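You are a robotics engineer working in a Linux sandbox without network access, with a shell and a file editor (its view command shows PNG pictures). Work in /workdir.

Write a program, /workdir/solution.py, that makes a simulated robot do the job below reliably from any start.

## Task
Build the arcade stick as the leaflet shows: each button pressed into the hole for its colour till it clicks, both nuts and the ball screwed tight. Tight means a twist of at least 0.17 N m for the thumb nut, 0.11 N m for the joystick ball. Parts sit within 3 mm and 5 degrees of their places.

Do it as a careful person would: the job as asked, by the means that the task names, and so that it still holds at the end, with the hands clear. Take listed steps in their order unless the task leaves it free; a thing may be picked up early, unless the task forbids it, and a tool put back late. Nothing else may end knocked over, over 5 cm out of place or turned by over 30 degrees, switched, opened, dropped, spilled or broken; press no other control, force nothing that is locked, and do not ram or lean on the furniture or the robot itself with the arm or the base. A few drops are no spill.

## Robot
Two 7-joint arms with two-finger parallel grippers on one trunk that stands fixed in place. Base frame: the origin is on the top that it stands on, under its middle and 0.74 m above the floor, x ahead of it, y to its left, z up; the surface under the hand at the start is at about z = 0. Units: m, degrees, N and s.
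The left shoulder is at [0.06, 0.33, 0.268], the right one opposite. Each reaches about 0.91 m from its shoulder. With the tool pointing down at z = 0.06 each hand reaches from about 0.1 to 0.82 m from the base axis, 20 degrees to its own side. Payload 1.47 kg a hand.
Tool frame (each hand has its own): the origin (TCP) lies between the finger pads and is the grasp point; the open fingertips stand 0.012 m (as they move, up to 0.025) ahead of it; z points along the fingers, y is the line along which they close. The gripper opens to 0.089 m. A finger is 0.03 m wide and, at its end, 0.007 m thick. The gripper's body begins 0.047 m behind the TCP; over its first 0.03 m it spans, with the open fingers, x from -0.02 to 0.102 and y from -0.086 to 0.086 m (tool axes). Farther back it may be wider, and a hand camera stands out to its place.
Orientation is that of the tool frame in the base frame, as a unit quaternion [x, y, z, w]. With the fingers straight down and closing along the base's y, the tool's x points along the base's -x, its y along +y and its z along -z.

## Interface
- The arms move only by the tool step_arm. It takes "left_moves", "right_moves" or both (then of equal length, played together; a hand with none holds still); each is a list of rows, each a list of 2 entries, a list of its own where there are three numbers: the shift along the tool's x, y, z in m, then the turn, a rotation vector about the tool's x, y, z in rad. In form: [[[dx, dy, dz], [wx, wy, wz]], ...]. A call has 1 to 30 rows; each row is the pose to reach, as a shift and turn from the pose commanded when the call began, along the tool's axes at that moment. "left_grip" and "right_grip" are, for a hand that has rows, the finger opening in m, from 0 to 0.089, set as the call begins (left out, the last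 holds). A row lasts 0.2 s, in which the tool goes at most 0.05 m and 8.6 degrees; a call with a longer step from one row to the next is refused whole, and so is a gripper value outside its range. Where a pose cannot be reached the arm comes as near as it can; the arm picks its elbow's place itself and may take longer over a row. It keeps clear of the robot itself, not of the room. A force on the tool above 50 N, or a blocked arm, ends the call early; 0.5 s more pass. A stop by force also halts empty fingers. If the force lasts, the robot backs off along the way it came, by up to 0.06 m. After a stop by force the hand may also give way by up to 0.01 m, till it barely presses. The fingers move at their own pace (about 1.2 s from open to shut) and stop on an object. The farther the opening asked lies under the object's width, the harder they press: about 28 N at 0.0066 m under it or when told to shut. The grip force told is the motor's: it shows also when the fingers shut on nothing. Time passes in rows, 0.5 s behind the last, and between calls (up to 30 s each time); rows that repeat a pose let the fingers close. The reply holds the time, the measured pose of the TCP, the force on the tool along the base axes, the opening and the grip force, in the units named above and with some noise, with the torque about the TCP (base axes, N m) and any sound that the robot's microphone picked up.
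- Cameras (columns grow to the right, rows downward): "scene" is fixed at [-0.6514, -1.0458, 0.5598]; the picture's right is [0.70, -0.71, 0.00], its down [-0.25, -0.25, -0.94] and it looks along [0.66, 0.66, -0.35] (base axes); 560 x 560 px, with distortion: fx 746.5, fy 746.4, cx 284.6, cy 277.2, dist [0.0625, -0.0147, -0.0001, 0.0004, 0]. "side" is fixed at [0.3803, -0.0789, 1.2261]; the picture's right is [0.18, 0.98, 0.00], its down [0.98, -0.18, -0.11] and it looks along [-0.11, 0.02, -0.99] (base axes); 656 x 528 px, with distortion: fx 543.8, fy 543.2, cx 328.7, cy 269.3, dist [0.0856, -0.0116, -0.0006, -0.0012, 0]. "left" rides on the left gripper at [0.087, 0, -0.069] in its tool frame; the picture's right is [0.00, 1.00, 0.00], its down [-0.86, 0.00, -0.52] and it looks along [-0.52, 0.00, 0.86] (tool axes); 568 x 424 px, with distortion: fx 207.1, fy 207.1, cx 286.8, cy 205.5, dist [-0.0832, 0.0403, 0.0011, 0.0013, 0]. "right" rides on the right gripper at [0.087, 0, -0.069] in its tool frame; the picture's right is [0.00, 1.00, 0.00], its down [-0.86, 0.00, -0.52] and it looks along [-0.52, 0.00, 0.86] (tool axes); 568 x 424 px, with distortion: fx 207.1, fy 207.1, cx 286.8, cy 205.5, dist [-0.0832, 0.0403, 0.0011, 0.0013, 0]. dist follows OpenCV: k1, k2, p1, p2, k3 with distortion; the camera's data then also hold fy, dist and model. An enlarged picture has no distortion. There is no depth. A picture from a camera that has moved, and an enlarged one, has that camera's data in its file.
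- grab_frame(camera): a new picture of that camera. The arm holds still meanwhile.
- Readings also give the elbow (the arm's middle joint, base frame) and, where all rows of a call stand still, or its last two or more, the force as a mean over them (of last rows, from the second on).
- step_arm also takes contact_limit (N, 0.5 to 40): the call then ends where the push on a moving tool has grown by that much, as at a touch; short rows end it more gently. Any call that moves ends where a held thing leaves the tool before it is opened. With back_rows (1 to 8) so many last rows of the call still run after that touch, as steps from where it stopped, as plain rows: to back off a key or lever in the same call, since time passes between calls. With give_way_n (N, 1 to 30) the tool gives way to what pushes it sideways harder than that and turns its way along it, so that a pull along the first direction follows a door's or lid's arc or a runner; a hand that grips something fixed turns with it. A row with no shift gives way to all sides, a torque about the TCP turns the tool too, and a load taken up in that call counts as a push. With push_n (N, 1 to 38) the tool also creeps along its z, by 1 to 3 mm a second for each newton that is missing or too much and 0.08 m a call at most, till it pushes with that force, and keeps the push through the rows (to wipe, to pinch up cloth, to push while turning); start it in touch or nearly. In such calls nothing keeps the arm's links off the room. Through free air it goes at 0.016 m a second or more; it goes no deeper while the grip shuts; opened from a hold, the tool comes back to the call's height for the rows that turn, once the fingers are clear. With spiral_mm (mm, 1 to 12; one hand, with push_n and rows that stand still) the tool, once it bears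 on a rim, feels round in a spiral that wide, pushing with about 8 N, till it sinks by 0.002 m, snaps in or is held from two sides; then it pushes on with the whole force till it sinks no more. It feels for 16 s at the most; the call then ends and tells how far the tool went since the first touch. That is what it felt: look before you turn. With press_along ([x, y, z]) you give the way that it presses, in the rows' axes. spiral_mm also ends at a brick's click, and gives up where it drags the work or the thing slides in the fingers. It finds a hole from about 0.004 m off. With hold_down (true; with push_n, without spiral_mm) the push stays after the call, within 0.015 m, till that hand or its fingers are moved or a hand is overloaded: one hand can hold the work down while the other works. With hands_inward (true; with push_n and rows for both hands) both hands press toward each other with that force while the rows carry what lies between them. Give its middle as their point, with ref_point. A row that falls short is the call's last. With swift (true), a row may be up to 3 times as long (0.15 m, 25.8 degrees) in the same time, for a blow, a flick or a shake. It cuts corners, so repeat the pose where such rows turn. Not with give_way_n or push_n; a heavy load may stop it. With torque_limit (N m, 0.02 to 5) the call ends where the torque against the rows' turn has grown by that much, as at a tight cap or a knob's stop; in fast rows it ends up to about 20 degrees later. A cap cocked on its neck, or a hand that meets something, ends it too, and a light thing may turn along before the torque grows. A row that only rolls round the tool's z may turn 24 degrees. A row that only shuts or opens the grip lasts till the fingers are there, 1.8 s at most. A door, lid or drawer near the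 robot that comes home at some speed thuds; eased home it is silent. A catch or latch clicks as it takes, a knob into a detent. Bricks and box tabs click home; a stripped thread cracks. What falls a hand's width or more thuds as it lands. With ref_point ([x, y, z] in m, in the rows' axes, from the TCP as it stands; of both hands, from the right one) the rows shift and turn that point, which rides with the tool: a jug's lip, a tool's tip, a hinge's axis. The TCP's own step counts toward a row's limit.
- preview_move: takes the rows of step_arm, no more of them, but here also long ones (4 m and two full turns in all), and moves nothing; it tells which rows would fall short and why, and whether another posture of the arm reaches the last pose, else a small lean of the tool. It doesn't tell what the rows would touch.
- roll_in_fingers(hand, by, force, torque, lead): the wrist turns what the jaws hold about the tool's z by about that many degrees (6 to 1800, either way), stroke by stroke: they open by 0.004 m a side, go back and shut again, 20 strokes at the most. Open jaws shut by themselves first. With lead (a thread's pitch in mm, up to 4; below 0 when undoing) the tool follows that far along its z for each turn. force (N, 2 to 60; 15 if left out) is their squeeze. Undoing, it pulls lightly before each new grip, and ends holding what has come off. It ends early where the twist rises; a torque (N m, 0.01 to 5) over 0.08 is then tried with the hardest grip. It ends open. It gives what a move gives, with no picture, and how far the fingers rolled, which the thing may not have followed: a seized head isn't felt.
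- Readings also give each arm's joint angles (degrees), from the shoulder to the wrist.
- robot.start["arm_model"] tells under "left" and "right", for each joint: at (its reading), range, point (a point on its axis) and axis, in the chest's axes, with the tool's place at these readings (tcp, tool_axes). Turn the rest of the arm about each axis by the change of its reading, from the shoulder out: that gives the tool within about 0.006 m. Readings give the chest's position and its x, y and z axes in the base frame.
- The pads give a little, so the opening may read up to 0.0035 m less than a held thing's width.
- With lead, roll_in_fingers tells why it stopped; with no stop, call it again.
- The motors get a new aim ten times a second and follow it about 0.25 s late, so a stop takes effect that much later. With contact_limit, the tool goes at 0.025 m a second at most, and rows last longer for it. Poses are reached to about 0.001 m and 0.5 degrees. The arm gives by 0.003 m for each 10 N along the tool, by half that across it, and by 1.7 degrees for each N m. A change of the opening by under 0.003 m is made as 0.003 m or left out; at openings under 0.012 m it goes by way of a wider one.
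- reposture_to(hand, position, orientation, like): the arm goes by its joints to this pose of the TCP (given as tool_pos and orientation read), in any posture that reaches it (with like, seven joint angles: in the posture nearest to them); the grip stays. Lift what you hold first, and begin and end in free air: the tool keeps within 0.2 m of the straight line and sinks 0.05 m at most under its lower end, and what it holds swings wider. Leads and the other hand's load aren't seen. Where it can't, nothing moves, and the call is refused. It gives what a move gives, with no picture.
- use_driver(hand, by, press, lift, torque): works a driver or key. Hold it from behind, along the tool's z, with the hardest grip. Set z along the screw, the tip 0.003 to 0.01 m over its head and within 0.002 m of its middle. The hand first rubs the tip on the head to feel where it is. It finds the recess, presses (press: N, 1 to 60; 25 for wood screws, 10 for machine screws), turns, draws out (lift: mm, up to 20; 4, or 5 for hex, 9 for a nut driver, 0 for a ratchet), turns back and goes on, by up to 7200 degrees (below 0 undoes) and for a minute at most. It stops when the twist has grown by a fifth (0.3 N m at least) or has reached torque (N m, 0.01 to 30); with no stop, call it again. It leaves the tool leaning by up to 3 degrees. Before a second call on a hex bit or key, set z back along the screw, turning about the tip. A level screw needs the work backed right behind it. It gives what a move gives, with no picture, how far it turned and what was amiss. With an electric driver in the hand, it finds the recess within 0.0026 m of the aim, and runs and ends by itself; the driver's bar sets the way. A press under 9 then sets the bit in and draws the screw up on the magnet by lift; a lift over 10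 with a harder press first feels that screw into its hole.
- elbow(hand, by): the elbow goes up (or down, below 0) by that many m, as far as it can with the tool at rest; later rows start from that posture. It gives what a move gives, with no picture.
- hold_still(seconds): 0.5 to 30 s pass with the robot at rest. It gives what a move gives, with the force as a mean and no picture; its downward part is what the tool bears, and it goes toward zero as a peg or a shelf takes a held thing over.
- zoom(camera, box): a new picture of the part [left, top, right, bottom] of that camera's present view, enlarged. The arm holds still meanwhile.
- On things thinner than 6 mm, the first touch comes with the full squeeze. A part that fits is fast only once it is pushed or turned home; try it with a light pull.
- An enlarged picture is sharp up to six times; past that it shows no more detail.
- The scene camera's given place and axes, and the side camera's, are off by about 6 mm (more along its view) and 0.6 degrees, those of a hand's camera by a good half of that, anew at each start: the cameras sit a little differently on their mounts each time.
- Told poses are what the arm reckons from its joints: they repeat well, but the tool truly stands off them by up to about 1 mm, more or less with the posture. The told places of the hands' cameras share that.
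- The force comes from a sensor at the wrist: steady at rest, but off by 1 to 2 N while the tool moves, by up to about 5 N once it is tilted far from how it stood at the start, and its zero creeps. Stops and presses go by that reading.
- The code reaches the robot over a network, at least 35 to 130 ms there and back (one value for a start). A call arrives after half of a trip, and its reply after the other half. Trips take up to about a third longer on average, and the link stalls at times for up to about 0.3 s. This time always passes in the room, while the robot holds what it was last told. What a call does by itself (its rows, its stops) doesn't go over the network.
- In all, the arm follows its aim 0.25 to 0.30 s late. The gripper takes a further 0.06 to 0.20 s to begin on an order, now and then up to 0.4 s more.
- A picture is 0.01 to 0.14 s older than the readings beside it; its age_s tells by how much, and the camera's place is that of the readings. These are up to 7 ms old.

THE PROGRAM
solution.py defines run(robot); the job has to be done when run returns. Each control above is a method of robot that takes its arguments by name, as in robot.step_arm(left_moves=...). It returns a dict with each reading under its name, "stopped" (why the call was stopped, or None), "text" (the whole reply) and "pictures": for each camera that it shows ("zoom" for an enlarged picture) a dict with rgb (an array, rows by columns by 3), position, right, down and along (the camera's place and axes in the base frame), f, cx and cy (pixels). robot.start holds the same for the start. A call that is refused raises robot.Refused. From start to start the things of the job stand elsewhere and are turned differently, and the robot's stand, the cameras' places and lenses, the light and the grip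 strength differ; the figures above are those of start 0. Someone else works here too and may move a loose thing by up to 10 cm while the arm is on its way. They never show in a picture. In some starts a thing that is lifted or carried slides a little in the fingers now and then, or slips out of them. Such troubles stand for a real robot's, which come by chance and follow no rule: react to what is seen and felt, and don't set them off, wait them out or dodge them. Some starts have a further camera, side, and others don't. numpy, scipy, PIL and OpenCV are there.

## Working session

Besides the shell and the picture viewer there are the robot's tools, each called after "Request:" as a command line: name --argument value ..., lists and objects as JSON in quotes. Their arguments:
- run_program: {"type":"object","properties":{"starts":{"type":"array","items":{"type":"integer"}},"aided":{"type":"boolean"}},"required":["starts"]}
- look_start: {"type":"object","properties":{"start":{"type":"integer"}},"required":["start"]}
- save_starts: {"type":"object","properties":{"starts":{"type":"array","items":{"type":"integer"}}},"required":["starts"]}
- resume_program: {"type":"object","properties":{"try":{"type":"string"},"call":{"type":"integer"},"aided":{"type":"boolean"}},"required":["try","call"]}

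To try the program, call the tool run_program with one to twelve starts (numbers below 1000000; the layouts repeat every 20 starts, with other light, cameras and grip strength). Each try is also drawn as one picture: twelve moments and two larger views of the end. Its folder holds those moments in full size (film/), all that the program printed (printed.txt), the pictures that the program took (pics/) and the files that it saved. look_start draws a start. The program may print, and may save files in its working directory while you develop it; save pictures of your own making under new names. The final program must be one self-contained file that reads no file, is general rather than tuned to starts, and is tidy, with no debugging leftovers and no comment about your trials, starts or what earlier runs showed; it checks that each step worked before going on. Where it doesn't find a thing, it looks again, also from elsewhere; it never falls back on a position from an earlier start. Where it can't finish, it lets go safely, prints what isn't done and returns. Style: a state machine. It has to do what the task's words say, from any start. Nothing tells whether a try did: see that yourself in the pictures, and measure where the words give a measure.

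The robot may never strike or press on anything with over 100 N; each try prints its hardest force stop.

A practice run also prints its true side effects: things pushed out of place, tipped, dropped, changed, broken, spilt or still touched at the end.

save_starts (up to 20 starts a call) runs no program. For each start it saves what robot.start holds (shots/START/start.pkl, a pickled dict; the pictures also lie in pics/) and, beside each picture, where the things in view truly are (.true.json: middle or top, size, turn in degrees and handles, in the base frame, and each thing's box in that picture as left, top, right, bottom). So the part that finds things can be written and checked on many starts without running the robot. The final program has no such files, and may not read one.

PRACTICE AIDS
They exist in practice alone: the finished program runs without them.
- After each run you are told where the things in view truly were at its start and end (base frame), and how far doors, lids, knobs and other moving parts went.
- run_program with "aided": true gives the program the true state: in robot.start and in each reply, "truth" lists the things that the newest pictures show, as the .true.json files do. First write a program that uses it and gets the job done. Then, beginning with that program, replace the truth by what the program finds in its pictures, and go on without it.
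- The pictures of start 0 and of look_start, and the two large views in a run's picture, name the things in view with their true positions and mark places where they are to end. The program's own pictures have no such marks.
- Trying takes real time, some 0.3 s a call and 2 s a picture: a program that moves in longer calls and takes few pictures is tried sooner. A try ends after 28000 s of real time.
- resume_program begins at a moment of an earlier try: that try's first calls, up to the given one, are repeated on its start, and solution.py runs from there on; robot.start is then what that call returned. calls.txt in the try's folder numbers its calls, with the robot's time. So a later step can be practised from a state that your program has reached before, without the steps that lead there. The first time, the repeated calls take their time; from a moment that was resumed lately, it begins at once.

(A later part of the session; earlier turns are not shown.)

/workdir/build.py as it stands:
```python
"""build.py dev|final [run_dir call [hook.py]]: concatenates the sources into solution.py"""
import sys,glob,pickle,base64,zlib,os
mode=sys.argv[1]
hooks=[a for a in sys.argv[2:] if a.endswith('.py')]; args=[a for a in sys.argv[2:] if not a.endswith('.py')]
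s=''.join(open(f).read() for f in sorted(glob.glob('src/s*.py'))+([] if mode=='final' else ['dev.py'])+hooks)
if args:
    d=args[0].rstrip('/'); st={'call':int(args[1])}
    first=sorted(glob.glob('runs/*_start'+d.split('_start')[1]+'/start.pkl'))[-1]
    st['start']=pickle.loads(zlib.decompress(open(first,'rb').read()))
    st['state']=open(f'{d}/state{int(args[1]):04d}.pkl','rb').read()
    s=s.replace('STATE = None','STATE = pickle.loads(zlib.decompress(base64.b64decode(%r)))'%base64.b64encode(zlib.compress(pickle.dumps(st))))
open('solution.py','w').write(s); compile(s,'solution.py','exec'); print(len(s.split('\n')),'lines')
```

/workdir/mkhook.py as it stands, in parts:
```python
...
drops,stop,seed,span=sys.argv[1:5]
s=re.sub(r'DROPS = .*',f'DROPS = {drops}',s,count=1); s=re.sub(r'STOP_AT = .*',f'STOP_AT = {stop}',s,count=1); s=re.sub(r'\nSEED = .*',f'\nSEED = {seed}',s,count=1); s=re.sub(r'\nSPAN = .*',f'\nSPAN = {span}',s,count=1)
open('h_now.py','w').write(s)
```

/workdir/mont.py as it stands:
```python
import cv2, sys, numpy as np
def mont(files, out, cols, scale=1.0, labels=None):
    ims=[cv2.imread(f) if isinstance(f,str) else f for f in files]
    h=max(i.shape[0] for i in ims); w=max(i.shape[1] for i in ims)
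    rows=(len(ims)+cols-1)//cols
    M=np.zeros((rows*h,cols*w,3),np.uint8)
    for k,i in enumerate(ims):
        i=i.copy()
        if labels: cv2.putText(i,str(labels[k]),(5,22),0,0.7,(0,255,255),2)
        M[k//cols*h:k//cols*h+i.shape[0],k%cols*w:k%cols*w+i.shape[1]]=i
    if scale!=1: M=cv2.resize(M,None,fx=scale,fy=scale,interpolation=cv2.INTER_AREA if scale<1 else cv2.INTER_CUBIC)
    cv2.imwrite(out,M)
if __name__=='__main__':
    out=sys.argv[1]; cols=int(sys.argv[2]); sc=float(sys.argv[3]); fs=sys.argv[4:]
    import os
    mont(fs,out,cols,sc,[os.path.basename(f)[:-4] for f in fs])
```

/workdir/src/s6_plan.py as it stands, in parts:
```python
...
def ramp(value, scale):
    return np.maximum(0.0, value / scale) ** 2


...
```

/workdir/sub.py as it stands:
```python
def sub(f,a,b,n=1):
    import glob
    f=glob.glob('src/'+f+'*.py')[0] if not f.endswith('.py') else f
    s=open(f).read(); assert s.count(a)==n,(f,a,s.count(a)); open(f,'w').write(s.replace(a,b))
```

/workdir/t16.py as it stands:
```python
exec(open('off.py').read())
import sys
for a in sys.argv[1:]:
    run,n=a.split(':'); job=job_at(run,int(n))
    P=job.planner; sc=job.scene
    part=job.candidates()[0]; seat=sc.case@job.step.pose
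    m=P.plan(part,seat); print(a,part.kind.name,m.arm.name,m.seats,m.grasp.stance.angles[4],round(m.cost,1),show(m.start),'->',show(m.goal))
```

```bash
cd /workdir && sed -n 446,520p runs/057_start167/log.txt | grep -v "prev [lr]" | grep -v -E "^#[0-9]+ (grab|zoom)" | cut -c1-170; python3 mont.py my/a.png 3 0.8 runs/057_start167/p0300.* runs/057_start167/p0311.* runs/057_start167/p0318.*
```

```text
>>  add thumb nut [234.4 -74.   52.7] yaw 0.0 tilt 0.0
== CHOOSE after #330 
== APPROACH after #330 thumb nut right cost 1.2 seats True stance 0/0 from [234.4 -74.   52.7] yaw -135.0 tilt 0.0 to [238.3 -73.3  51. ] yaw -43.7 tilt 0.0
#331 544s step r grip=0.0445 p 386.3,-177.7,329.7 q 24,-41,0,143,0,57,-0 F -0,0,-0 w 44.0/0 
#332 547s repo r  p 234.5,-74.4,200.3 q 54,-30,1,150,1,61,10 F -0,-0,-0 w 44.0/0 
#334 548s step r  p 234.8,-74.0,172.6 q 54,-28,2,153,1,55,10 F -0,0,0 w 44.0/0 
== LOCATE after #334 
>>  fit locate thumb nut [236.7 -75.4  56. ] yaw -135.0 tilt 0.0 moved [-0.6  2.6  3.3] sup 1.00 n 66
#340 566s step r lim=8 p 237.0,-75.3,120.9 q 53,-22,2,158,1,44,9 F 0,-0,-0 w 44.0/0 
>>  fit locate thumb nut [236.8 -75.2  56.4] yaw -135.0 tilt 0.0 moved [-0.2 -0.   0.5] sup 1.00 n 132
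== PICK after #341 
#342 568s step r lim=6 p 236.6,-74.7,86.1 q 53,-16,2,160,1,36,9 F -0,0,-0 w 44.0/0 
#343 570s step r grip=0.0 p 236.6,-74.7,85.9 q 53,-16,2,160,1,36,9 F -0,0,-0 w 23.2/28 
#344 571s step r lim=4 p 236.3,-75.0,85.8 q 53,-16,2,160,1,36,9 F -2,-1,-0 w 23.2/28 stopped in row 2 (right hand): TOUCH
#345 572s step r lim=4 p 236.2,-75.0,85.8 q 53,-16,2,160,1,36,9 F -1,-0,0 w 23.2/28 stopped in row 2 (right hand): TOUCH
== TIGHTEN after #345 foot [-0.4 -2.7  5.4]
#346 574s step r grip=0.0332 p 236.2,-75.0,85.7 q 53,-16,2,160,1,36,9 F -0,0,-0 w 33.2/0 
#348 576s step r  p 236.4,-75.0,85.7 q 65,-16,-11,160,-5,36,-78 F -0,-0,0 w 33.2/0 
>>  fit centre_on thumb nut [238.7 -75.5  56.4] yaw -43.7 tilt 0.0 moved [2.1 1.2 0.1] sup 1.00 n 66
#350 577s step r lim=6 p 238.9,-75.4,85.7 q 65,-16,-11,160,-5,36,-78 F -0,0,-0 w 33.2/0 
#352 585s roll r by=160 torque=0.25 lead=1 p 235.1,-72.8,85.7 q 33,-17,25,159,12,37,71 F -0,0,0 w 35.2/0 fingers rolled: 160.0 strokes: 2
#354 588s step r  p 235.0,-72.5,85.5 q 56,-16,0,160,-0,36,-80 F -0,0,-0 w 35.2/0 
#356 596s roll r by=160 torque=0.25 lead=1 p 239.7,-74.9,85.4 q 27,-17,30,159,14,37,68 F -0,0,-0 w 38.0/0 fingers rolled: 160.0 strokes: 2
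#358 599s step r  p 239.4,-75.1,85.3 q 51,-15,4,160,2,36,-83 F -0,0,-0 w 38.0/0 
#360 608s roll r by=160 torque=0.25 lead=1 p 234.4,-72.5,84.6 q 26,-18,32,159,16,37,68 F -0,-0,-0 w 36.4/0 fingers rolled: 160.0 strokes: 2
#362 611s step r  p 234.5,-72.6,84.9 q 50,-16,6,160,3,36,-82 F 0,-0,-0 w 36.4/0 
>>  fit centre_on thumb nut [238.1 -75.1  55.3] yaw -43.7 tilt 0.0 moved [ 4.4  0.6 -0.2] sup 0.98 n 65
#364 612s step r lim=6 p 237.6,-75.1,84.8 q 50,-16,5,160,3,36,-83 F -0,0,-0 w 36.4/0 
#366 620s roll r by=160 torque=0.25 lead=1 p 235.3,-72.9,85.1 q 25,-18,33,159,16,37,67 F -0,-0,-0 w 38.0/0 fingers rolled: 160.0 strokes: 2
#368 623s step r  p 235.6,-73.1,85.3 q 50,-16,6,160,4,36,-83 F -0,0,-0 w 38.0/0 
#370 632s roll r by=160 torque=0.25 lead=1 p 239.5,-73.8,85.2 q 24,-18,33,159,17,37,66 F -0,-0,-0 w 36.4/0 fingers rolled: 160.0 strokes: 2
#372 634s step r  p 239.0,-73.7,84.9 q 49,-16,7,160,3,36,-84 F 0,-0,-0 w 36.4/0 
#374 643s roll r by=160 torque=0.25 lead=1 p 235.3,-73.1,85.1 q 24,-18,34,159,17,37,66 F -0,-0,-0 w 38.0/0 fingers rolled: 160.0 strokes: 2
#376 646s step r  p 235.8,-72.6,84.7 q 49,-16,8,160,4,35,-83 F -0,0,-0 w 38.0/0 
>>  fit centre_on thumb nut [237.9 -75.   54. ] yaw -43.7 tilt 0.0 moved [ 3.3 -0.5 -1.3] sup 0.98 n 65
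#378 647s step r lim=6 p 237.7,-74.0,83.7 q 48,-16,7,160,4,35,-84 F -0,0,-0 w 38.0/0 
#380 656s roll r by=160 torque=0.25 lead=1 p 235.6,-73.2,83.1 q 24,-18,35,160,17,37,67 F 0,-0,-0 w 36.4/0 fingers rolled: 160.0 strokes: 2
#382 659s step r  p 236.6,-73.7,83.2 q 48,-15,8,160,4,35,-84 F 0,0,-0 w 36.4/0 
#384 667s roll r by=160 torque=0.25 lead=1 p 236.9,-73.7,82.8 q 23,-18,35,159,17,37,67 F -0,0,-0 w 38.0/0 fingers rolled: 160.0 strokes: 2
#386 670s step r  p 237.1,-73.4,82.9 q 48,-15,8,160,4,35,-84 F -0,0,-0 w 38.0/0 
#388 679s roll r by=160 torque=0.25 lead=1 p 236.7,-73.8,82.5 q 23,-18,35,160,17,36,66 F -0,0,-0 w 36.4/0 fingers rolled: 160.0 strokes: 2
#390 681s step r  p 236.6,-73.5,83.0 q 48,-15,8,160,4,35,-84 F 0,-0,-0 w 36.4/0 
```

View /workdir/my/a.png

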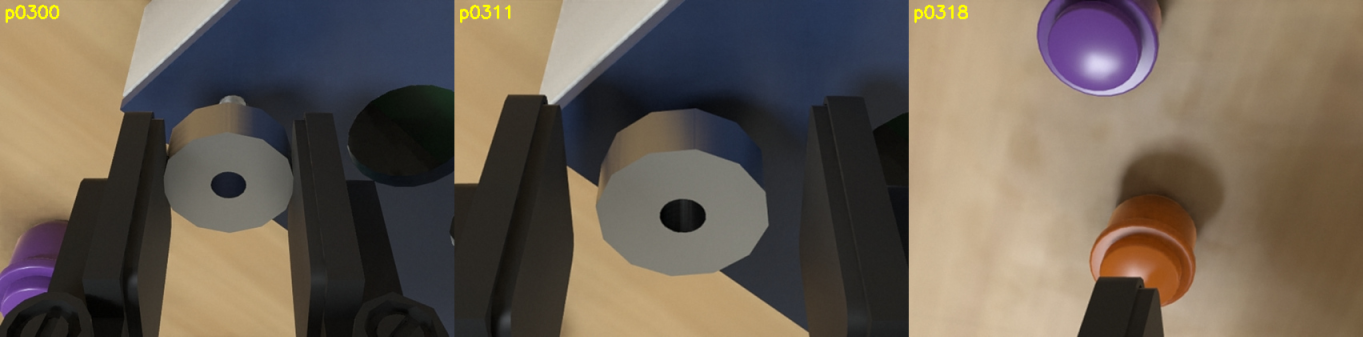

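```bash
cd /workdir && for s in 160:817 160:833 160:846 167:624 167:1099 168:959 170:196 170:950; do r=${s%:*}; l=${s#*:}; echo "--- $s"; awk -v L=$l 'NR<=L && /== APPROACH/{a=$0} NR==L{print a}' runs/057_start$r/log.txt | cut -c1-170; sed -n "$((l-6)),$((l))p" runs/057_start$r/log.txt | cut -c1-330 | grep -v ">>"; done
```

```text
--- 160:817
== APPROACH after #575 purple button left cost 6.8 seats False stance 0/0 from [ 173.5 -243.1   -1.4] yaw 45.0 tilt 0.0 to [130. -80.   0.] yaw 104.9 tilt 0.0
#579 913s step l grip=0.053 p 433.9,399.7,329.9 q -10,-19,-1,120,-0,80,0 F -0,-0,0 w 53.3/0 
#580 916s repo l  p 145.7,-81.5,199.5 q 68,-14,1,140,32,47,-87 F 1,0,0 w 53.3/0 
#581 prev l left hand would fall short: row 6, 7, 8, 9, 10 (row 6: the arm would meet the other arm; short by 0.009 m and 0.0 degrees; another posture of the arm reaches the last pose)
#582 prev l left hand would fall short: row 9, 10, 11, 12 (row 9: the arm would meet the other arm; short by 0.024 m and 0.0 degrees; another posture of the arm reaches the last pose)
#583 reposture_to left REFUSED it found no way there; nothing moved
#584 reposture_to left REFUSED it found no way there; nothing moved
!! TROUBLE approach the left arm finds no way to its place
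--- 160:833
== APPROACH after #585 purple button right cost 7.3 seats False stance 0/0 from [ 173.5 -243.1   -1.4] yaw 135.0 tilt 0.0 to [130. -80.   0.] yaw -90.1 tilt 0.0
#591 928s repo r  p 200.9,-235.1,200.1 q 16,-51,-12,162,15,86,52 F 0,-1,1 w 53.3/0 
#592 prev r right hand would fall short: row 5 (row 5: the arm would meet the robot's body; short by 0.01 m and 0.0 degrees; no clear posture reaches the last pose from here; it does with the tool turned by [-14.0, -1.0, 5.0] degrees about the base axes)
#593 prev r right hand would fall short: row 12 (row 12: the arm would meet the robot's body; short by 0.01 m and 0.0 degrees; no clear posture reaches the last pose from here; it does with the tool turned by [-14.0, -1.0, 5.0] degrees about the base axes)
#594 929s repo r  p 234.8,-212.4,200.2 q 19,-41,-10,157,18,80,52 F -0,-1,0 w 53.3/0 
#595 prev r right hand would fall short: row 6 (row 6: the arm would meet the robot's body; short by 0.01 m and 0.0 degrees; no clear posture reaches the last pose from here; it does with the tool turned by [-14.0, -1.0, 5.0] degrees about the base axes)
#596 prev r right hand would fall short: row 11 (row 11: the arm would meet the robot's body; short by 0.01 m and 0.0 degrees; no clear posture reaches the last pose from here; it does with the tool turned by [-14.0, -1.0, 5.0] degrees about the base axes)
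!! TROUBLE approach the right arm finds no way to its place
--- 160:846
== APPROACH after #597 purple button left cost 7.6 seats False stance 0/0 from [ 173.5 -243.1   -1.4] yaw 75.0 tilt 0.0 to [130. -80.   0.] yaw 104.9 tilt 0.0
#600 937s repo r  p 221.5,-674.5,330.0 q -66,-19,1,120,0,80,0 F 0,-1,1 w 53.3/0 
#601 941s repo l  p 144.9,-81.3,199.7 q 74,-20,1,150,25,31,-50 F 0,0,0 w 53.3/0 
#602 prev l left hand would fall short: row 6, 7, 8, 9, 10 (row 6: the arm would meet the other arm; short by 0.017 m and 0.0 degrees; another posture of the arm reaches the last pose)
#603 prev l left hand would fall short: row 8, 9, 10, 11, 12 (row 8: the arm would meet the other arm; short by 0.008 m and 0.0 degrees; another posture of the arm reaches the last pose)
#604 reposture_to left REFUSED it found no way there; nothing moved
#605 reposture_to left REFUSED it found no way there; nothing moved
!! TROUBLE approach the left arm finds no way to its place
--- 167:624
== APPROACH after #444 orange button right cost 4.8 seats True stance 0/155 from [ 192.2 -218.3   -1.1] yaw 90.0 tilt 0.0 to [300.   63.5  29.2] yaw 106.3 tilt 0.0
== CARRY after #458 
#459 prev r
#460 807s step r  p 259.0,-162.3,200.2 q 119,-27,-61,134,154,-63,-16 F 0,0,-0 w 24.0/28 
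#461 reposture_to right REFUSED it found no way there; nothing moved
#462 reposture_to right REFUSED it found no way there; nothing moved
#463 reposture_to right REFUSED it found no way there; nothing moved
!! TROUBLE carry the right arm finds no way to its place
--- 167:1099
== APPROACH after #754 sleeve right cost 3.7 seats True stance 0/155 from [ 254.  -300.1   -0.7] yaw 90.0 tilt 0.0 to [285.7 132.   45.3] yaw 106.3 tilt 0.0
== CARRY after #765 
#766 prev r
#767 1245s step r  p 316.9,-288.1,200.6 q 90,-28,-61,134,153,-64,-46 F 0,-0,-0 w 13.6/28 
#768 reposture_to right REFUSED it found no way there; nothing moved
#769 reposture_to right REFUSED it found no way there; nothing moved
#770 reposture_to right REFUSED it found no way there; nothing moved
!! TROUBLE carry the right arm finds no way to its place
--- 168:959
== APPROACH after #665 orange button right cost 6.3 seats True stance 0/155 from [ 249.5 -297.6   -0.7] yaw 60.0 tilt 0.0 to [278.   89.1  29.2] yaw 105.0 tilt 0.0
== CARRY after #679 
#680 prev r
#681 1106s step r  p 315.3,-284.3,200.6 q 89,-26,-61,134,154,-63,-16 F 0,-0,0 w 24.4/28 
#682 reposture_to right REFUSED it found no way there; nothing moved
#683 reposture_to right REFUSED it found no way there; nothing moved
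#684 reposture_to right REFUSED it found no way there; nothing moved
!! TROUBLE carry the right arm finds no way to its place
--- 170:196
== APPROACH after #132 panel left cost 5.1 seats True stance -60/0 from [193.2 523.8  28.5] yaw -91.8 tilt 0.0 to [248.7 200.6  50.5] yaw -90.1 tilt 0.0
== APPROACH after #132 panel left cost 5.1 seats True stance -60/0 from [193.2 523.8  28.5] yaw -91.8 tilt 0.0 to [248.7 200.6  50.5] yaw -90.1 tilt 0.0
#133 prev l
#134 184s step l  p 317.4,268.2,199.4 q 85,-23,-58,133,159,-60,128 F -0,-0,-0 w 66.5/0 
#135 185s step l grip=0.0365 p 317.3,268.2,199.4 q 85,-23,-58,133,159,-60,128 F -0,-0,-0 w 36.4/0 
#136 reposture_to left REFUSED it found no way there; nothing moved
#137 reposture_to left REFUSED it found no way there; nothing moved
!! TROUBLE approach the left arm finds no way to its place
--- 170:950
== APPROACH after #652 orange button right cost 6.3 seats True stance 0/155 from [ 235.3 -242.9   -0.5] yaw 75.0 tilt 0.0 to [222.3 141.1  29.7] yaw 119.6 tilt 0.0
== CARRY after #667 
#668 prev r
#669 1116s step r  p 290.6,-210.7,199.8 q 105,-26,-60,133,155,-62,-15 F 0,0,-1 w 24.4/28 
#670 reposture_to right REFUSED it found no way there; nothing moved
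#671 reposture_to right REFUSED it found no way there; nothing moved
#672 reposture_to right REFUSED it found no way there; nothing moved
!! TROUBLE carry the right arm finds no way to its place
```

```bash
cd /workdir && cat > e1.py <<'E'
from sub import sub
sub('s6','''        return ramp(0.22 - radius, 0.05) + ramp(0.125 - radius, 0.004) + ramp(radius - 0.55, 0.06) + ramp(0.26 - apart, 0.035)
''','''        return (ramp(0.22 - radius, 0.05) + ramp(0.125 - radius, 0.004) + ramp(radius - 0.55, 0.06)
                + ramp(0.26 - apart, 0.035) + ramp(0.21 - apart, 0.012))
''')
E
python3 e1.py; python3 t16.py 057_start163:724 057_start170:824 057_start163:752; grep -h "== APPROACH.*washer" runs/049_start*/log.txt | head -3 | cut -c1-100; ls runs/049_start121/state08[6-9]*.pkl runs/049_start126/state07[5-6]*; cat h_stop.py; grep -n "== APPROACH.*washer\|== CHOOSE" runs/057_start167/log.txt | grep -B1 washer | head -2 | cut -c1-100
```

```text
057_start163:724 washer left True 0 12.0 [ 402.37 -179.22   18.05] yaw 120.00 tilt 0.00 -> [237.89 286.39  49.64] yaw 179.17 tilt 0.00
057_start170:824 washer left True 0 11.6 [ 381.71 -169.74   17.2 ] yaw 120.00 tilt 0.00 -> [233.67 291.44  50.12] yaw -166.50 tilt 0.00
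057_start163:752 washer left True 155 8.0 [269.41 -41.17  -0.59] yaw -15.00 tilt 0.00 -> [237.89 286.39  49.64] yaw 29.17 tilt 0.00
== APPROACH after #879 washer right cost 11.1 seats False stance 0/0 from [ 404.4 -177.    17.5] yaw
== APPROACH after #896 washer right cost 11.1 seats False stance 0/0 from [ 400.4 -167.9   17.2] yaw
== APPROACH after #924 washer left cost 8.1 seats True stance 0/155 from [269.9 -40.3  -1.1] yaw -15
runs/049_start121/state0864.pkl
runs/049_start121/state0868.pkl
runs/049_start121/state0871.pkl
runs/049_start121/state0875.pkl
runs/049_start121/state0879.pkl
runs/049_start121/state0889.pkl
runs/049_start121/state0890.pkl
runs/049_start121/state0896.pkl
runs/049_start126/state0752.pkl
runs/049_start126/state0756.pkl
runs/049_start126/state0760.pkl

def HOOK(job):
    choose = Job.choose
    Job.choose = lambda self: State.DONE if len(self.scene.seated) >= STOP_AT else choose(self)
STOP_AT = 3
1157:== CHOOSE after #806 
1158:== APPROACH after #806 washer right cost 4.3 seats True stance 0/0 from [ 447.3 -385.1   20. ] 
```

```bash
cd /workdir && sed -i 's/^STOP_AT = .*/STOP_AT = 16/' h_stop.py && python3 build.py dev runs/057_start163 724 h_stop.py
```

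```text
2593 lines
```

Request:
resume_program --try "runs/057_start163" --call 724

```text
start 163: the program ran to its end; ended at 1183 s after 50 calls; force stops 0; side effects: none; picture: runs/060_start163/film.png
truly, at the start (base frame, m): circuit board middle [0.465, 0.527, 0.019], turned 108.0 degrees; joystick unit middle [0.393, 0.164, 0.039], turned -8.0 degrees; button panel middle [0.212, 0.552, 0.026], turned -70.0 degrees; shaft sleeve middle [0.46, 0.154, 0.015], turned -96.0 degrees; dust washer middle [0.404, -0.175, 0.019], turned -90.0 degrees; thumb nut middle [0.324, -0.005, 0.007], turned 30.0 degrees; thumb nut middle [0.115, -0.042, 0.007], turned -55.0 degrees; orange arcade button middle [0.524, -0.098, 0.015], turned 117.0 degrees; teal arcade button middle [0.202, 0.008, 0.015], turned 77.0 degrees; white arcade button middle [0.103, -0.236, 0.015], turned -124.0 degrees; purple arcade button middle [0.234, -0.057, 0.015], turned -75.0 degrees; teal arcade button middle [0.494, -0.179, 0.015], turned -45.0 degrees; purple arcade button middle [0.026, -0.106, 0.015], turned -120.0 degrees; orange arcade button middle [0.185, -0.193, 0.015], turned 82.0 degrees; white arcade button middle [0.325, -0.145, 0.015], turned 124.0 degrees; start button middle [0.481, 0.22, 0.015], turned 155.0 degrees
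truly, at the end (base frame, m): circuit board middle [0.245, 0.162, 0.018], turned -91.0 degrees; joystick unit middle [0.238, 0.287, 0.047], turned -1.0 degrees; button panel middle [0.245, 0.201, 0.048], turned -91.0 degrees; shaft sleeve middle [0.238, 0.287, 0.06], turned -98.0 degrees; dust washer middle [0.238, 0.287, 0.051], turned -26.0 degrees; thumb nut middle [0.181, 0.081, 0.057], turned 61.0 degrees; thumb nut middle [0.308, 0.323, 0.057], turned 59.0 degrees; orange arcade button middle [0.25, 0.216, 0.046], turned -109.0 degrees; teal arcade button middle [0.264, 0.178, 0.046], turned 122.0 degrees; white arcade button middle [0.217, 0.103, 0.046], turned -141.0 degrees; purple arcade button middle [0.257, 0.102, 0.046], turned -61.0 degrees; teal arcade button middle [0.21, 0.217, 0.046], turned -32.0 degrees; purple arcade button middle [0.224, 0.179, 0.046], turned -152.0 degrees; orange arcade button middle [0.224, 0.141, 0.046], turned 35.0 degrees; white arcade button middle [0.264, 0.14, 0.046], turned 168.0 degrees; start button middle [0.297, 0.236, 0.046], turned -41.0 degrees
calls 774 time 1183s cpu 6s hues ['orange', 'teal', 'grey', 'purple', 'teal', 'purple', 'orange', 'grey']
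```

```bash
cd /workdir && grep -v "prev [lr]" runs/060_start163/log.txt | grep -v "fit measure_case" | cut -c1-170 | tail -75
```

```text
== CHOOSE after #724 
== APPROACH after #724 washer left cost 12.0 seats True stance 0/0 from [ 402.4 -179.2   18.1] yaw 120.0 tilt 0.0 to [237.9 286.4  49.6] yaw 179.2 tilt 0.0
#726 1121s step l  p 313.8,268.2,200.1 q 93,-27,-61,134,153,-63,77 F -0,0,0 w 20.6/0 
#727 1123s step l grip=0.058 p 313.8,268.3,200.0 q 93,-27,-61,134,153,-63,77 F -0,0,0 w 58.1/0 
#728 1126s repo l  p 294.4,-18.1,200.0 q 61,-8,-4,130,-1,58,-3 F -0,0,0 w 58.1/0 
#730 1130s step l  p 403.0,-179.6,131.0 q 56,33,0,87,-0,60,-4 F 0,0,0 w 58.1/0 
== LOCATE after #730 
#731 grab l
#732 zoom l
>>  fit locate washer [ 402.1 -175.9   17.9] yaw 120.0 tilt 0.0 moved [ 3.  -1.4 -0.1] sup 0.95 n 70
#733 1134s step l lim=8 p 402.1,-175.7,75.8 q 55,37,1,91,-0,52,-4 F 0,0,0 w 58.1/0 
#734 zoom l
>>  fit locate washer [ 402.1 -176.    18. ] yaw 120.0 tilt 0.0 moved [-0.1  0.1  0. ] sup 0.96 n 142
== PICK after #734 
#735 1137s step l lim=6 p 402.2,-175.7,37.4 q 55,40,1,92,-1,48,-4 F 0,0,0 w 58.1/0 
#736 1139s step l grip=0.0 p 402.4,-176.2,37.9 q 55,40,1,92,-1,48,-4 F 0,1,0 w 36.4/28 
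#737 1140s step l lim=12 p 402.3,-176.3,45.2 q 55,40,1,92,-1,49,-4 F 0,0,0 w 36.4/28 
#738 zoom l
>>  fit measure_grip washer [ 401.5 -177.2   25.6] yaw 120.2 tilt 0.1 moved [-0.4  1.1  0.4] sup 0.90 n 60
>>  fit measure_grip washer [ 401.4 -176.9   25.3] yaw 120.2 tilt 0.4 moved [-0.1  1.1  0.2] sup 0.90 n 60
== CARRY after #738 
#740 1145s step l  p 281.6,68.1,88.2 q 51,-10,-1,154,-0,36,5 F 0,1,0 w 36.4/28 
#741 1149s step l  p 237.3,287.4,111.6 q 21,-62,-10,180,-11,62,21 F 0,0,0 w 36.4/28 
== ALIGN after #741 
#742 1150s step l  p 237.5,287.3,111.7 q 21,-62,-10,180,-11,62,21 F 0,0,0 w 36.4/28 
#743 grab l
#744 zoom l
>>  fit measure_grip washer [237.5 286.4  92.5] yaw 179.3 tilt 0.4 moved [ 0.4 -0.1  0.4] sup 0.85 n 57
>>  fit measure_grip washer [237.  286.4  91.9] yaw 179.3 tilt 0.6 moved [ 1.  -0.1 -0.2] sup 0.90 n 60
#745 1152s step l  p 237.2,286.2,109.5 q 21,-62,-10,180,-10,61,21 F 0,0,0 w 36.4/28 
#746 1153s step l  p 236.5,285.9,97.4 q 26,-60,-19,181,-19,59,26 F 0,1,0 w 36.4/28 
#747 grab l
#748 zoom l
>>  fit measure_grip washer [236.6 284.8  78. ] yaw 179.3 tilt 0.1 moved [-0.1  0.1 -0.2] sup 0.83 n 53
>>  fit measure_grip washer [236.2 284.8  77.6] yaw 179.3 tilt 0.5 moved [ 0.2  0.1 -0.5] sup 0.88 n 56
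#749 1154s step l  p 237.0,286.2,96.1 q 28,-60,-21,181,-22,60,28 F 0,0,0 w 36.4/28 
== LOWER after #749 
#750 1155s step l  p 236.9,286.4,97.1 q 28,-61,-21,181,-22,60,28 F 0,1,0 w 36.4/28 
#751 1156s step l  p 237.2,286.1,95.0 q 30,-61,-24,181,-24,60,29 F 0,1,1 w 36.4/28 
#752 1158s step l  p 237.5,286.2,94.9 q 31,-61,-25,181,-25,60,30 F -0,1,3 w 36.4/28 
#753 1159s step l  p 236.5,286.3,96.9 q 31,-62,-25,181,-25,61,30 F 0,0,0 w 36.4/28 
#754 1160s step l  p 236.2,286.1,95.0 q 30,-61,-25,181,-25,60,30 F -0,0,1 w 36.4/28 
#755 1161s step l  p 236.6,286.0,94.9 q 31,-62,-26,181,-26,61,31 F 0,0,3 w 36.4/28 
#756 1162s step l  p 236.7,285.5,97.0 q 32,-62,-26,181,-26,61,31 F -0,0,0 w 36.4/28 
#757 1163s step l  p 236.7,285.6,95.1 q 31,-61,-26,181,-26,60,31 F 0,1,1 w 36.0/28 
#758 1165s step l  p 237.7,285.6,97.3 q 32,-61,-26,180,-26,61,31 F 0,0,0 w 36.0/28 
#759 1166s step l  p 237.7,285.5,95.0 q 31,-61,-26,181,-26,60,31 F 0,1,0 w 36.0/28 
#760 1167s step l  p 238.1,285.5,94.9 q 31,-61,-26,181,-26,60,31 F 0,1,3 w 36.0/28 
#761 1168s step l  p 238.2,285.8,96.8 q 32,-61,-27,180,-27,61,32 F 0,1,0 w 36.0/28 
#762 1169s step l  p 238.1,285.7,94.9 q 32,-61,-27,181,-27,60,32 F 0,1,0 w 36.0/28 
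#763 1170s step l  p 238.5,285.7,94.9 q 32,-61,-27,181,-27,60,32 F -0,1,3 w 36.0/28 
#764 1172s step l  p 237.9,286.6,97.0 q 32,-62,-27,180,-27,61,32 F 0,0,0 w 36.0/28 
#765 1173s step l  p 237.8,286.7,94.8 q 32,-61,-27,181,-27,61,32 F 0,1,0 w 36.0/28 
#766 1174s step l  p 237.7,286.7,93.8 q 32,-61,-27,181,-27,60,32 F 0,1,0 w 36.0/28 
#767 1175s step l  p 237.6,286.9,92.9 q 32,-61,-27,181,-28,60,32 F 0,0,0 w 36.0/27 
#768 1176s step l  p 237.8,286.9,91.6 q 32,-60,-27,181,-28,60,31 F -0,0,0 w 36.0/28 
#769 1178s step l  p 237.7,286.6,90.7 q 32,-61,-29,181,-29,60,32 F 0,0,0 w 36.0/28 
#770 1179s step l  p 237.6,286.6,89.7 q 33,-61,-30,181,-31,60,33 F 0,1,0 w 36.0/28 
#771 1180s step l lim=4 p 238.2,287.1,74.6 q 43,-64,-47,181,-48,63,43 F 0,0,1 w 36.0/28 stopped in row 1 (left hand): TOUCH
== CHECK after #771 foot [-1.  -0.8  4.6]
#772 1182s step l grip=0.0434 p 237.7,287.1,74.6 q 43,-64,-47,181,-48,63,43 F -0,0,0 w 43.0/0 
#773 1183s step l  p 237.4,286.6,120.0 q 46,-72,-38,176,-38,74,43 F 0,0,0 w 42.7/0 
#774 zoom l
>>  fit check washer [237.2 285.5  50.8] yaw 179.3 tilt 0.0 moved [ 0.  -0.4  0.3] sup 0.89 n 51
```

```bash
cd /workdir && python3 build.py dev runs/057_start167 806 h_stop.py
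```

```text
2593 lines
```

Request:
resume_program --try "runs/057_start167" --call 806

```text
start 167: the program ran to its end; ended at 1371 s after 53 calls; force stops 0; side effects: none; picture: runs/061_start167/film.png
truly, at the start (base frame, m): circuit board middle [0.481, 0.465, 0.014], turned 87.0 degrees; joystick unit middle [0.434, 0.092, 0.039], turned -170.0 degrees; button panel middle [0.247, 0.396, 0.026], turned -98.0 degrees; shaft sleeve middle [0.257, -0.298, 0.015], turned 140.0 degrees; dust washer middle [0.449, -0.382, 0.019], turned -92.0 degrees; thumb nut middle [0.267, -0.251, 0.007], turned -134.0 degrees; thumb nut middle [0.156, -0.128, 0.007], turned -85.0 degrees; orange arcade button middle [0.53, -0.112, 0.015], turned -134.0 degrees; teal arcade button middle [0.141, 0.047, 0.015], turned 120.0 degrees; white arcade button middle [0.308, -0.381, 0.015], turned 178.0 degrees; purple arcade button middle [0.522, -0.002, 0.015], turned 49.0 degrees; teal arcade button middle [0.099, -0.03, 0.015], turned 141.0 degrees; purple arcade button middle [0.264, -0.187, 0.015], turned -63.0 degrees; orange arcade button middle [0.193, -0.218, 0.015], turned -167.0 degrees; white arcade button middle [0.383, -0.265, 0.015], turned -74.0 degrees; start button middle [0.368, -0.202, 0.015], turned 140.0 degrees
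truly, at the end (base frame, m): circuit board middle [0.296, 0.008, 0.018], turned -89.0 degrees; joystick unit middle [0.286, 0.134, 0.047], turned -179.0 degrees; button panel middle [0.296, 0.048, 0.048], turned -89.0 degrees; shaft sleeve middle [0.286, 0.134, 0.06], turned 167.0 degrees; dust washer middle [0.286, 0.134, 0.051], turned -49.0 degrees; thumb nut middle [0.236, -0.074, 0.057], turned -59.0 degrees; thumb nut middle [0.355, 0.172, 0.057], turned -58.0 degrees; orange arcade button middle [0.277, -0.013, 0.046], turned -73.0 degrees; teal arcade button middle [0.316, 0.026, 0.046], turned 91.0 degrees; white arcade button middle [0.317, -0.012, 0.046], turned -91.0 degrees; purple arcade button middle [0.276, 0.025, 0.046], turned -100.0 degrees; teal arcade button middle [0.261, 0.062, 0.046], turned 172.0 degrees; purple arcade button middle [0.312, -0.051, 0.046], turned -32.0 degrees; orange arcade button middle [0.301, 0.063, 0.046], turned -10.0 degrees; white arcade button middle [0.272, -0.052, 0.047], turned 2.0 degrees; start button middle [0.347, 0.084, 0.046], turned 126.0 degrees
APPROACH: the right hand was stopped short: out of reach
calls 859 time 1370s cpu 6s hues ['orange', 'teal', 'grey', 'purple', 'teal', 'purple', 'orange', 'grey']
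```

```bash
cd /workdir && grep -v "prev [lr]$" runs/061_start167/log.txt | grep -v "fit measure_case" | cut -c1-190 | head -60
```

```text
== CHOOSE after #806 
== APPROACH after #806 washer right cost 4.3 seats True stance 0/0 from [ 447.3 -385.1   20. ] yaw 165.0 tilt 0.0 to [285.3 132.6  49.9] yaw -118.8 tilt 0.0
#808 1306s step r  p 354.9,-365.2,204.1 q -7,-34,0,151,-0,62,8 F 1,-0,-0 w 58.0/0 
!! TROUBLE approach the right hand was stopped short: out of reach
== RECOVER after #808 
#809 1307s step r  p 354.8,-365.3,208.9 q -7,-34,0,151,-0,63,8 F 0,-0,-0 w 58.0/0 
== CHOOSE after #809 
== APPROACH after #809 washer right cost 4.3 seats True stance 0/0 from [ 447.3 -385.1   20. ] yaw -165.0 tilt 0.0 to [285.3 132.6  49.9] yaw -118.8 tilt 0.0
#810 1309s repo r  p 447.3,-385.1,199.1 q -7,-13,-1,136,-0,57,-23 F 0,-0,-0 w 58.0/0 
#812 1311s step r  p 447.4,-385.0,133.4 q -7,-7,-1,141,-0,46,-23 F 0,-0,-0 w 58.0/0 
== LOCATE after #812 
#813 grab r
#814 zoom r
#815 zoom r
>>  fit locate washer [ 447.3 -382.1   18.7] yaw -165.0 tilt 0.0 moved [-0.8 -2.9 -1.3] sup 1.00 n 74
#816 1316s step r lim=8 p 447.3,-381.9,76.9 q -7,1,-1,144,0,35,-23 F 0,-0,-0 w 58.0/0 
#817 zoom r
>>  fit locate washer [ 447.3 -382.    18.8] yaw -165.0 tilt 0.0 moved [-0. -0.  0.] sup 0.95 n 141
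== PICK after #817 
#818 1318s step r lim=6 p 447.5,-381.8,38.4 q -7,7,-1,145,0,28,-23 F 0,0,0 w 58.0/0 
#819 1320s step r grip=0.0 p 447.2,-382.0,39.0 q -7,7,-1,145,0,28,-23 F 0,-0,0 w 36.0/28 
#820 1321s step r lim=12 p 447.3,-382.1,45.7 q -7,6,-1,145,0,29,-23 F 1,-0,-0 w 36.0/28 
#821 zoom r
>>  fit measure_grip washer [ 447.7 -382.2   25.7] yaw -164.9 tilt 0.2 moved [-0.4  0.2  0.2] sup 0.89 n 57
>>  fit measure_grip washer [ 447.5 -382.2   25.4] yaw -164.9 tilt 0.5 moved [-0.2  0.2 -0.1] sup 0.91 n 58
== CARRY after #821 
#823 1327s step r  p 190.0,-148.1,28.9 q 43,-22,18,178,16,24,-21 F 1,-0,-0 w 36.0/27 
#824 1332s step r  p 242.4,100.0,99.7 q 43,11,25,127,-7,43,6 F 0,-0,-0 w 36.0/28 
#825 1333s step r  p 284.4,132.4,112.1 q 43,18,22,116,-9,48,10 F 0,0,0 w 36.0/28 
== ALIGN after #825 
#826 1334s step r  p 284.4,132.5,112.2 q 43,18,22,116,-9,48,10 F 1,0,0 w 36.0/28 
#827 grab r
#828 zoom r
>>  fit measure_grip washer [284.8 132.6  91.8] yaw -118.8 tilt 0.3 moved [ 0.2  0.  -0.4] sup 0.92 n 59
>>  fit measure_grip washer [284.6 132.2  91.3] yaw -118.8 tilt 0.6 moved [ 0.7 -0.  -0.9] sup 0.91 n 58
#829 1336s step r  p 284.8,131.5,110.9 q 43,18,22,116,-9,48,9 F 1,-0,-0 w 36.0/28 
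#830 1337s step r  p 284.8,131.5,98.8 q 43,19,22,117,-10,46,10 F 0,0,-0 w 36.0/28 
#831 grab r
#832 zoom r
>>  fit measure_grip washer [285.  131.8  78.6] yaw -118.8 tilt 0.3 moved [-0.  -0.3  0.2] sup 0.90 n 56
>>  fit measure_grip washer [284.8 131.4  78. ] yaw -118.8 tilt 0.6 moved [ 0.4 -0.3 -0.4] sup 0.90 n 56
#833 1339s step r  p 284.7,131.7,96.6 q 43,19,22,117,-10,46,10 F 1,-0,-0 w 36.0/28 
== LOWER after #833 
#834 1340s step r  p 285.7,132.1,97.7 q 43,19,22,117,-10,46,10 F 0,0,-0 w 36.0/28 
#835 1341s step r  p 285.9,132.1,95.6 q 43,20,22,117,-10,45,10 F 0,0,0 w 36.0/28 
#836 1342s step r  p 285.9,132.2,95.5 q 43,20,22,117,-10,45,10 F 0,-0,3 w 36.0/28 
#837 1344s step r  p 284.9,130.9,97.2 q 43,19,22,117,-10,46,10 F 1,-0,-0 w 36.0/28 
#838 1345s step r  p 285.2,130.8,95.6 q 43,19,22,117,-10,45,10 F 0,0,1 w 36.0/28 
#839 1346s step r  p 285.2,130.9,95.5 q 43,19,22,117,-10,45,10 F 0,0,2 w 36.0/28 
#840 1347s step r  p 285.3,131.0,97.6 q 43,19,22,117,-10,46,10 F 0,-0,0 w 36.0/28 
#841 1349s step r  p 285.0,131.1,95.5 q 43,19,22,117,-10,45,10 F 1,0,0 w 36.0/28 
#842 1350s step r  p 285.1,131.3,95.4 q 43,19,22,117,-10,45,10 F 0,-0,2 w 36.0/28 
#843 1351s step r  p 285.7,131.8,97.5 q 43,19,22,117,-10,46,10 F 0,0,-0 w 36.0/28 
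#844 1352s step r  p 285.7,132.0,95.5 q 43,20,22,117,-10,45,10 F 0,0,0 w 36.0/28 
#845 1354s step r  p 285.7,132.2,95.4 q 43,20,22,117,-10,45,10 F 0,-0,3 w 36.0/28 
#846 1355s step r  p 285.6,132.1,97.5 q 43,19,22,117,-10,46,10 F 0,0,-0 w 36.0/28 
#847 1356s step r  p 285.5,132.1,95.6 q 43,20,22,117,-10,45,10 F 0,0,0 w 36.0/28 
#848 1357s step r  p 285.5,132.4,95.5 q 43,20,22,117,-10,46,10 F 0,-1,2 w 36.0/28 
#849 1359s step r  p 285.0,131.9,97.5 q 43,19,22,117,-10,46,10 F 0,0,-0 w 36.0/28 
#850 1360s step r  p 284.7,132.4,95.6 q 43,20,22,117,-10,45,10 F 0,0,0 w 36.0/28 
```

```bash
cd /workdir && cat h_slip.py; cat mkhook.py; cp -r src bak/src_061
```

```text
# practice only: lets a carried part go part way, as a slip would
DROPS = {"board": 1, "joystick": 2, "panel": 1}
STOP_AT = 3
def HOOK(job):
    rng = np.random.default_rng(int(abs(job.arms[0].tool.p[0]) * 1e5 + abs(job.arms[1].tool.p[1]) * 1e4) + SEED)
    glide, choose = Arm.glide, Job.choose
    def patched(self, path, speed=0.15, **options):
        if job.state is State.CARRY and DROPS.get(job.kind.name) and len(path) > 4 and job.holds:
            DROPS[job.kind.name] -= 1
            k = int(rng.uniform(*SPAN) * (len(path) - 1))
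            if k: glide(self, path[:k], speed, **options)
            note('DROP', job.kind.name, k, 'of', len(path), show(job.held))
            on = [between(self.aim, path[k], s) for s in (0.5, 1, 1)]
            self.play(on, job.move.grasp.opening if job.kind is PANEL else self.width + 14 * MM)
            if job.kind is BALL: glide(self, [self.aim.raised(0.04)])
            self.grip(job.move.grasp.shut)
            self.reply = {**self.reply, 'stopped': 'dropped'}
            return False
        return glide(self, path, speed, **options)
    Arm.glide = patched
    Job.choose = lambda self: State.DONE if len(self.scene.seated) >= STOP_AT else choose(self)
SEED = 0
SPAN = (0.15, 1.0)
import sys,re
s=open('h_slip.py').read()
drops,stop,seed,span=sys.argv[1:5]
s=re.sub(r'DROPS = .*',f'DROPS = {drops}',s,count=1); s=re.sub(r'STOP_AT = .*',f'STOP_AT = {stop}',s,count=1); s=re.sub(r'\nSEED = .*',f'\nSEED = {seed}',s,count=1); s=re.sub(r'\nSPAN = .*',f'\nSPAN = {span}',s,count=1)
open('h_now.py','w').write(s)
```

```bash
cd /workdir && python3 mkhook.py '{"washer":4}' 16 1 '(0.6,1.0)' && python3 build.py dev runs/057_start167 806 h_now.py
```

```text
2612 lines
```

Request:
resume_program --try "runs/057_start167" --call 806

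```text
start 167: the program ran to its end; ended at 1761 s after 321 calls; force stops 0; side effects: none; picture: runs/062_start167/film.png
truly, at the start (base frame, m): circuit board middle [0.481, 0.465, 0.014], turned 87.0 degrees; joystick unit middle [0.434, 0.092, 0.039], turned -170.0 degrees; button panel middle [0.247, 0.396, 0.026], turned -98.0 degrees; shaft sleeve middle [0.257, -0.298, 0.015], turned 140.0 degrees; dust washer middle [0.449, -0.382, 0.019], turned -92.0 degrees; thumb nut middle [0.267, -0.251, 0.007], turned -134.0 degrees; thumb nut middle [0.156, -0.128, 0.007], turned -85.0 degrees; orange arcade button middle [0.53, -0.112, 0.015], turned -134.0 degrees; teal arcade button middle [0.141, 0.047, 0.015], turned 120.0 degrees; white arcade button middle [0.308, -0.381, 0.015], turned 178.0 degrees; purple arcade button middle [0.522, -0.002, 0.015], turned 49.0 degrees; teal arcade button middle [0.099, -0.03, 0.015], turned 141.0 degrees; purple arcade button middle [0.264, -0.187, 0.015], turned -63.0 degrees; orange arcade button middle [0.193, -0.218, 0.015], turned -167.0 degrees; white arcade button middle [0.383, -0.265, 0.015], turned -74.0 degrees; start button middle [0.368, -0.202, 0.015], turned 140.0 degrees
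truly, at the end (base frame, m): joystick unit middle [0.286, 0.136, 0.047], turned -179.0 degrees; button panel middle [0.296, 0.05, 0.048], turned -89.0 degrees; shaft sleeve middle [0.286, 0.136, 0.06], turned 116.0 degrees; dust washer middle [0.274, 0.114, 0.068], turned 59.0 degrees; thumb nut middle [0.236, -0.073, 0.057], turned -58.0 degrees; thumb nut middle [0.355, 0.173, 0.057], turned -57.0 degrees; orange arcade button middle [0.277, -0.012, 0.046], turned -73.0 degrees; teal arcade button middle [0.316, 0.027, 0.046], turned 91.0 degrees; white arcade button middle [0.317, -0.011, 0.046], turned -91.0 degrees; purple arcade button middle [0.276, 0.026, 0.046], turned -100.0 degrees; teal arcade button middle [0.261, 0.064, 0.046], turned 172.0 degrees; purple arcade button middle [0.312, -0.049, 0.046], turned -32.0 degrees; orange arcade button middle [0.301, 0.065, 0.046], turned -11.0 degrees; white arcade button middle [0.271, -0.05, 0.047], turned 2.0 degrees; start button middle [0.347, 0.086, 0.046], turned 126.0 degrees; joystick ball middle [0.645, -0.257, 0.017], turned -53.0 degrees
APPROACH: the right hand was stopped short: out of reach
CARRY: the right hand was stopped short: dropped
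PICK: the fingers did not close on the washer as meant
CARRY: the left hand was stopped short: dropped
PICK: the fingers did not close on the washer as meant
PICK: the fingers did not close on the washer as meant
CARRY: the left hand was stopped short: dropped
PICK: the fingers did not close on the washer as meant
LOCATE: the washer is not where it was
PICK: the fingers did not close on the washer as meant
LOCATE: the washer is not where it was
PICK: the fingers did not close on the washer as meant
PICK: the fingers did not close on the washer as meant
PICK: the fingers did not close on the washer as meant
PICK: the fingers did not close on the washer as meant
Not done: washer, ball
calls 1127 time 1761s cpu 119s hues ['orange', 'teal', 'grey', 'purple', 'teal', 'purple', 'orange', 'grey']
```

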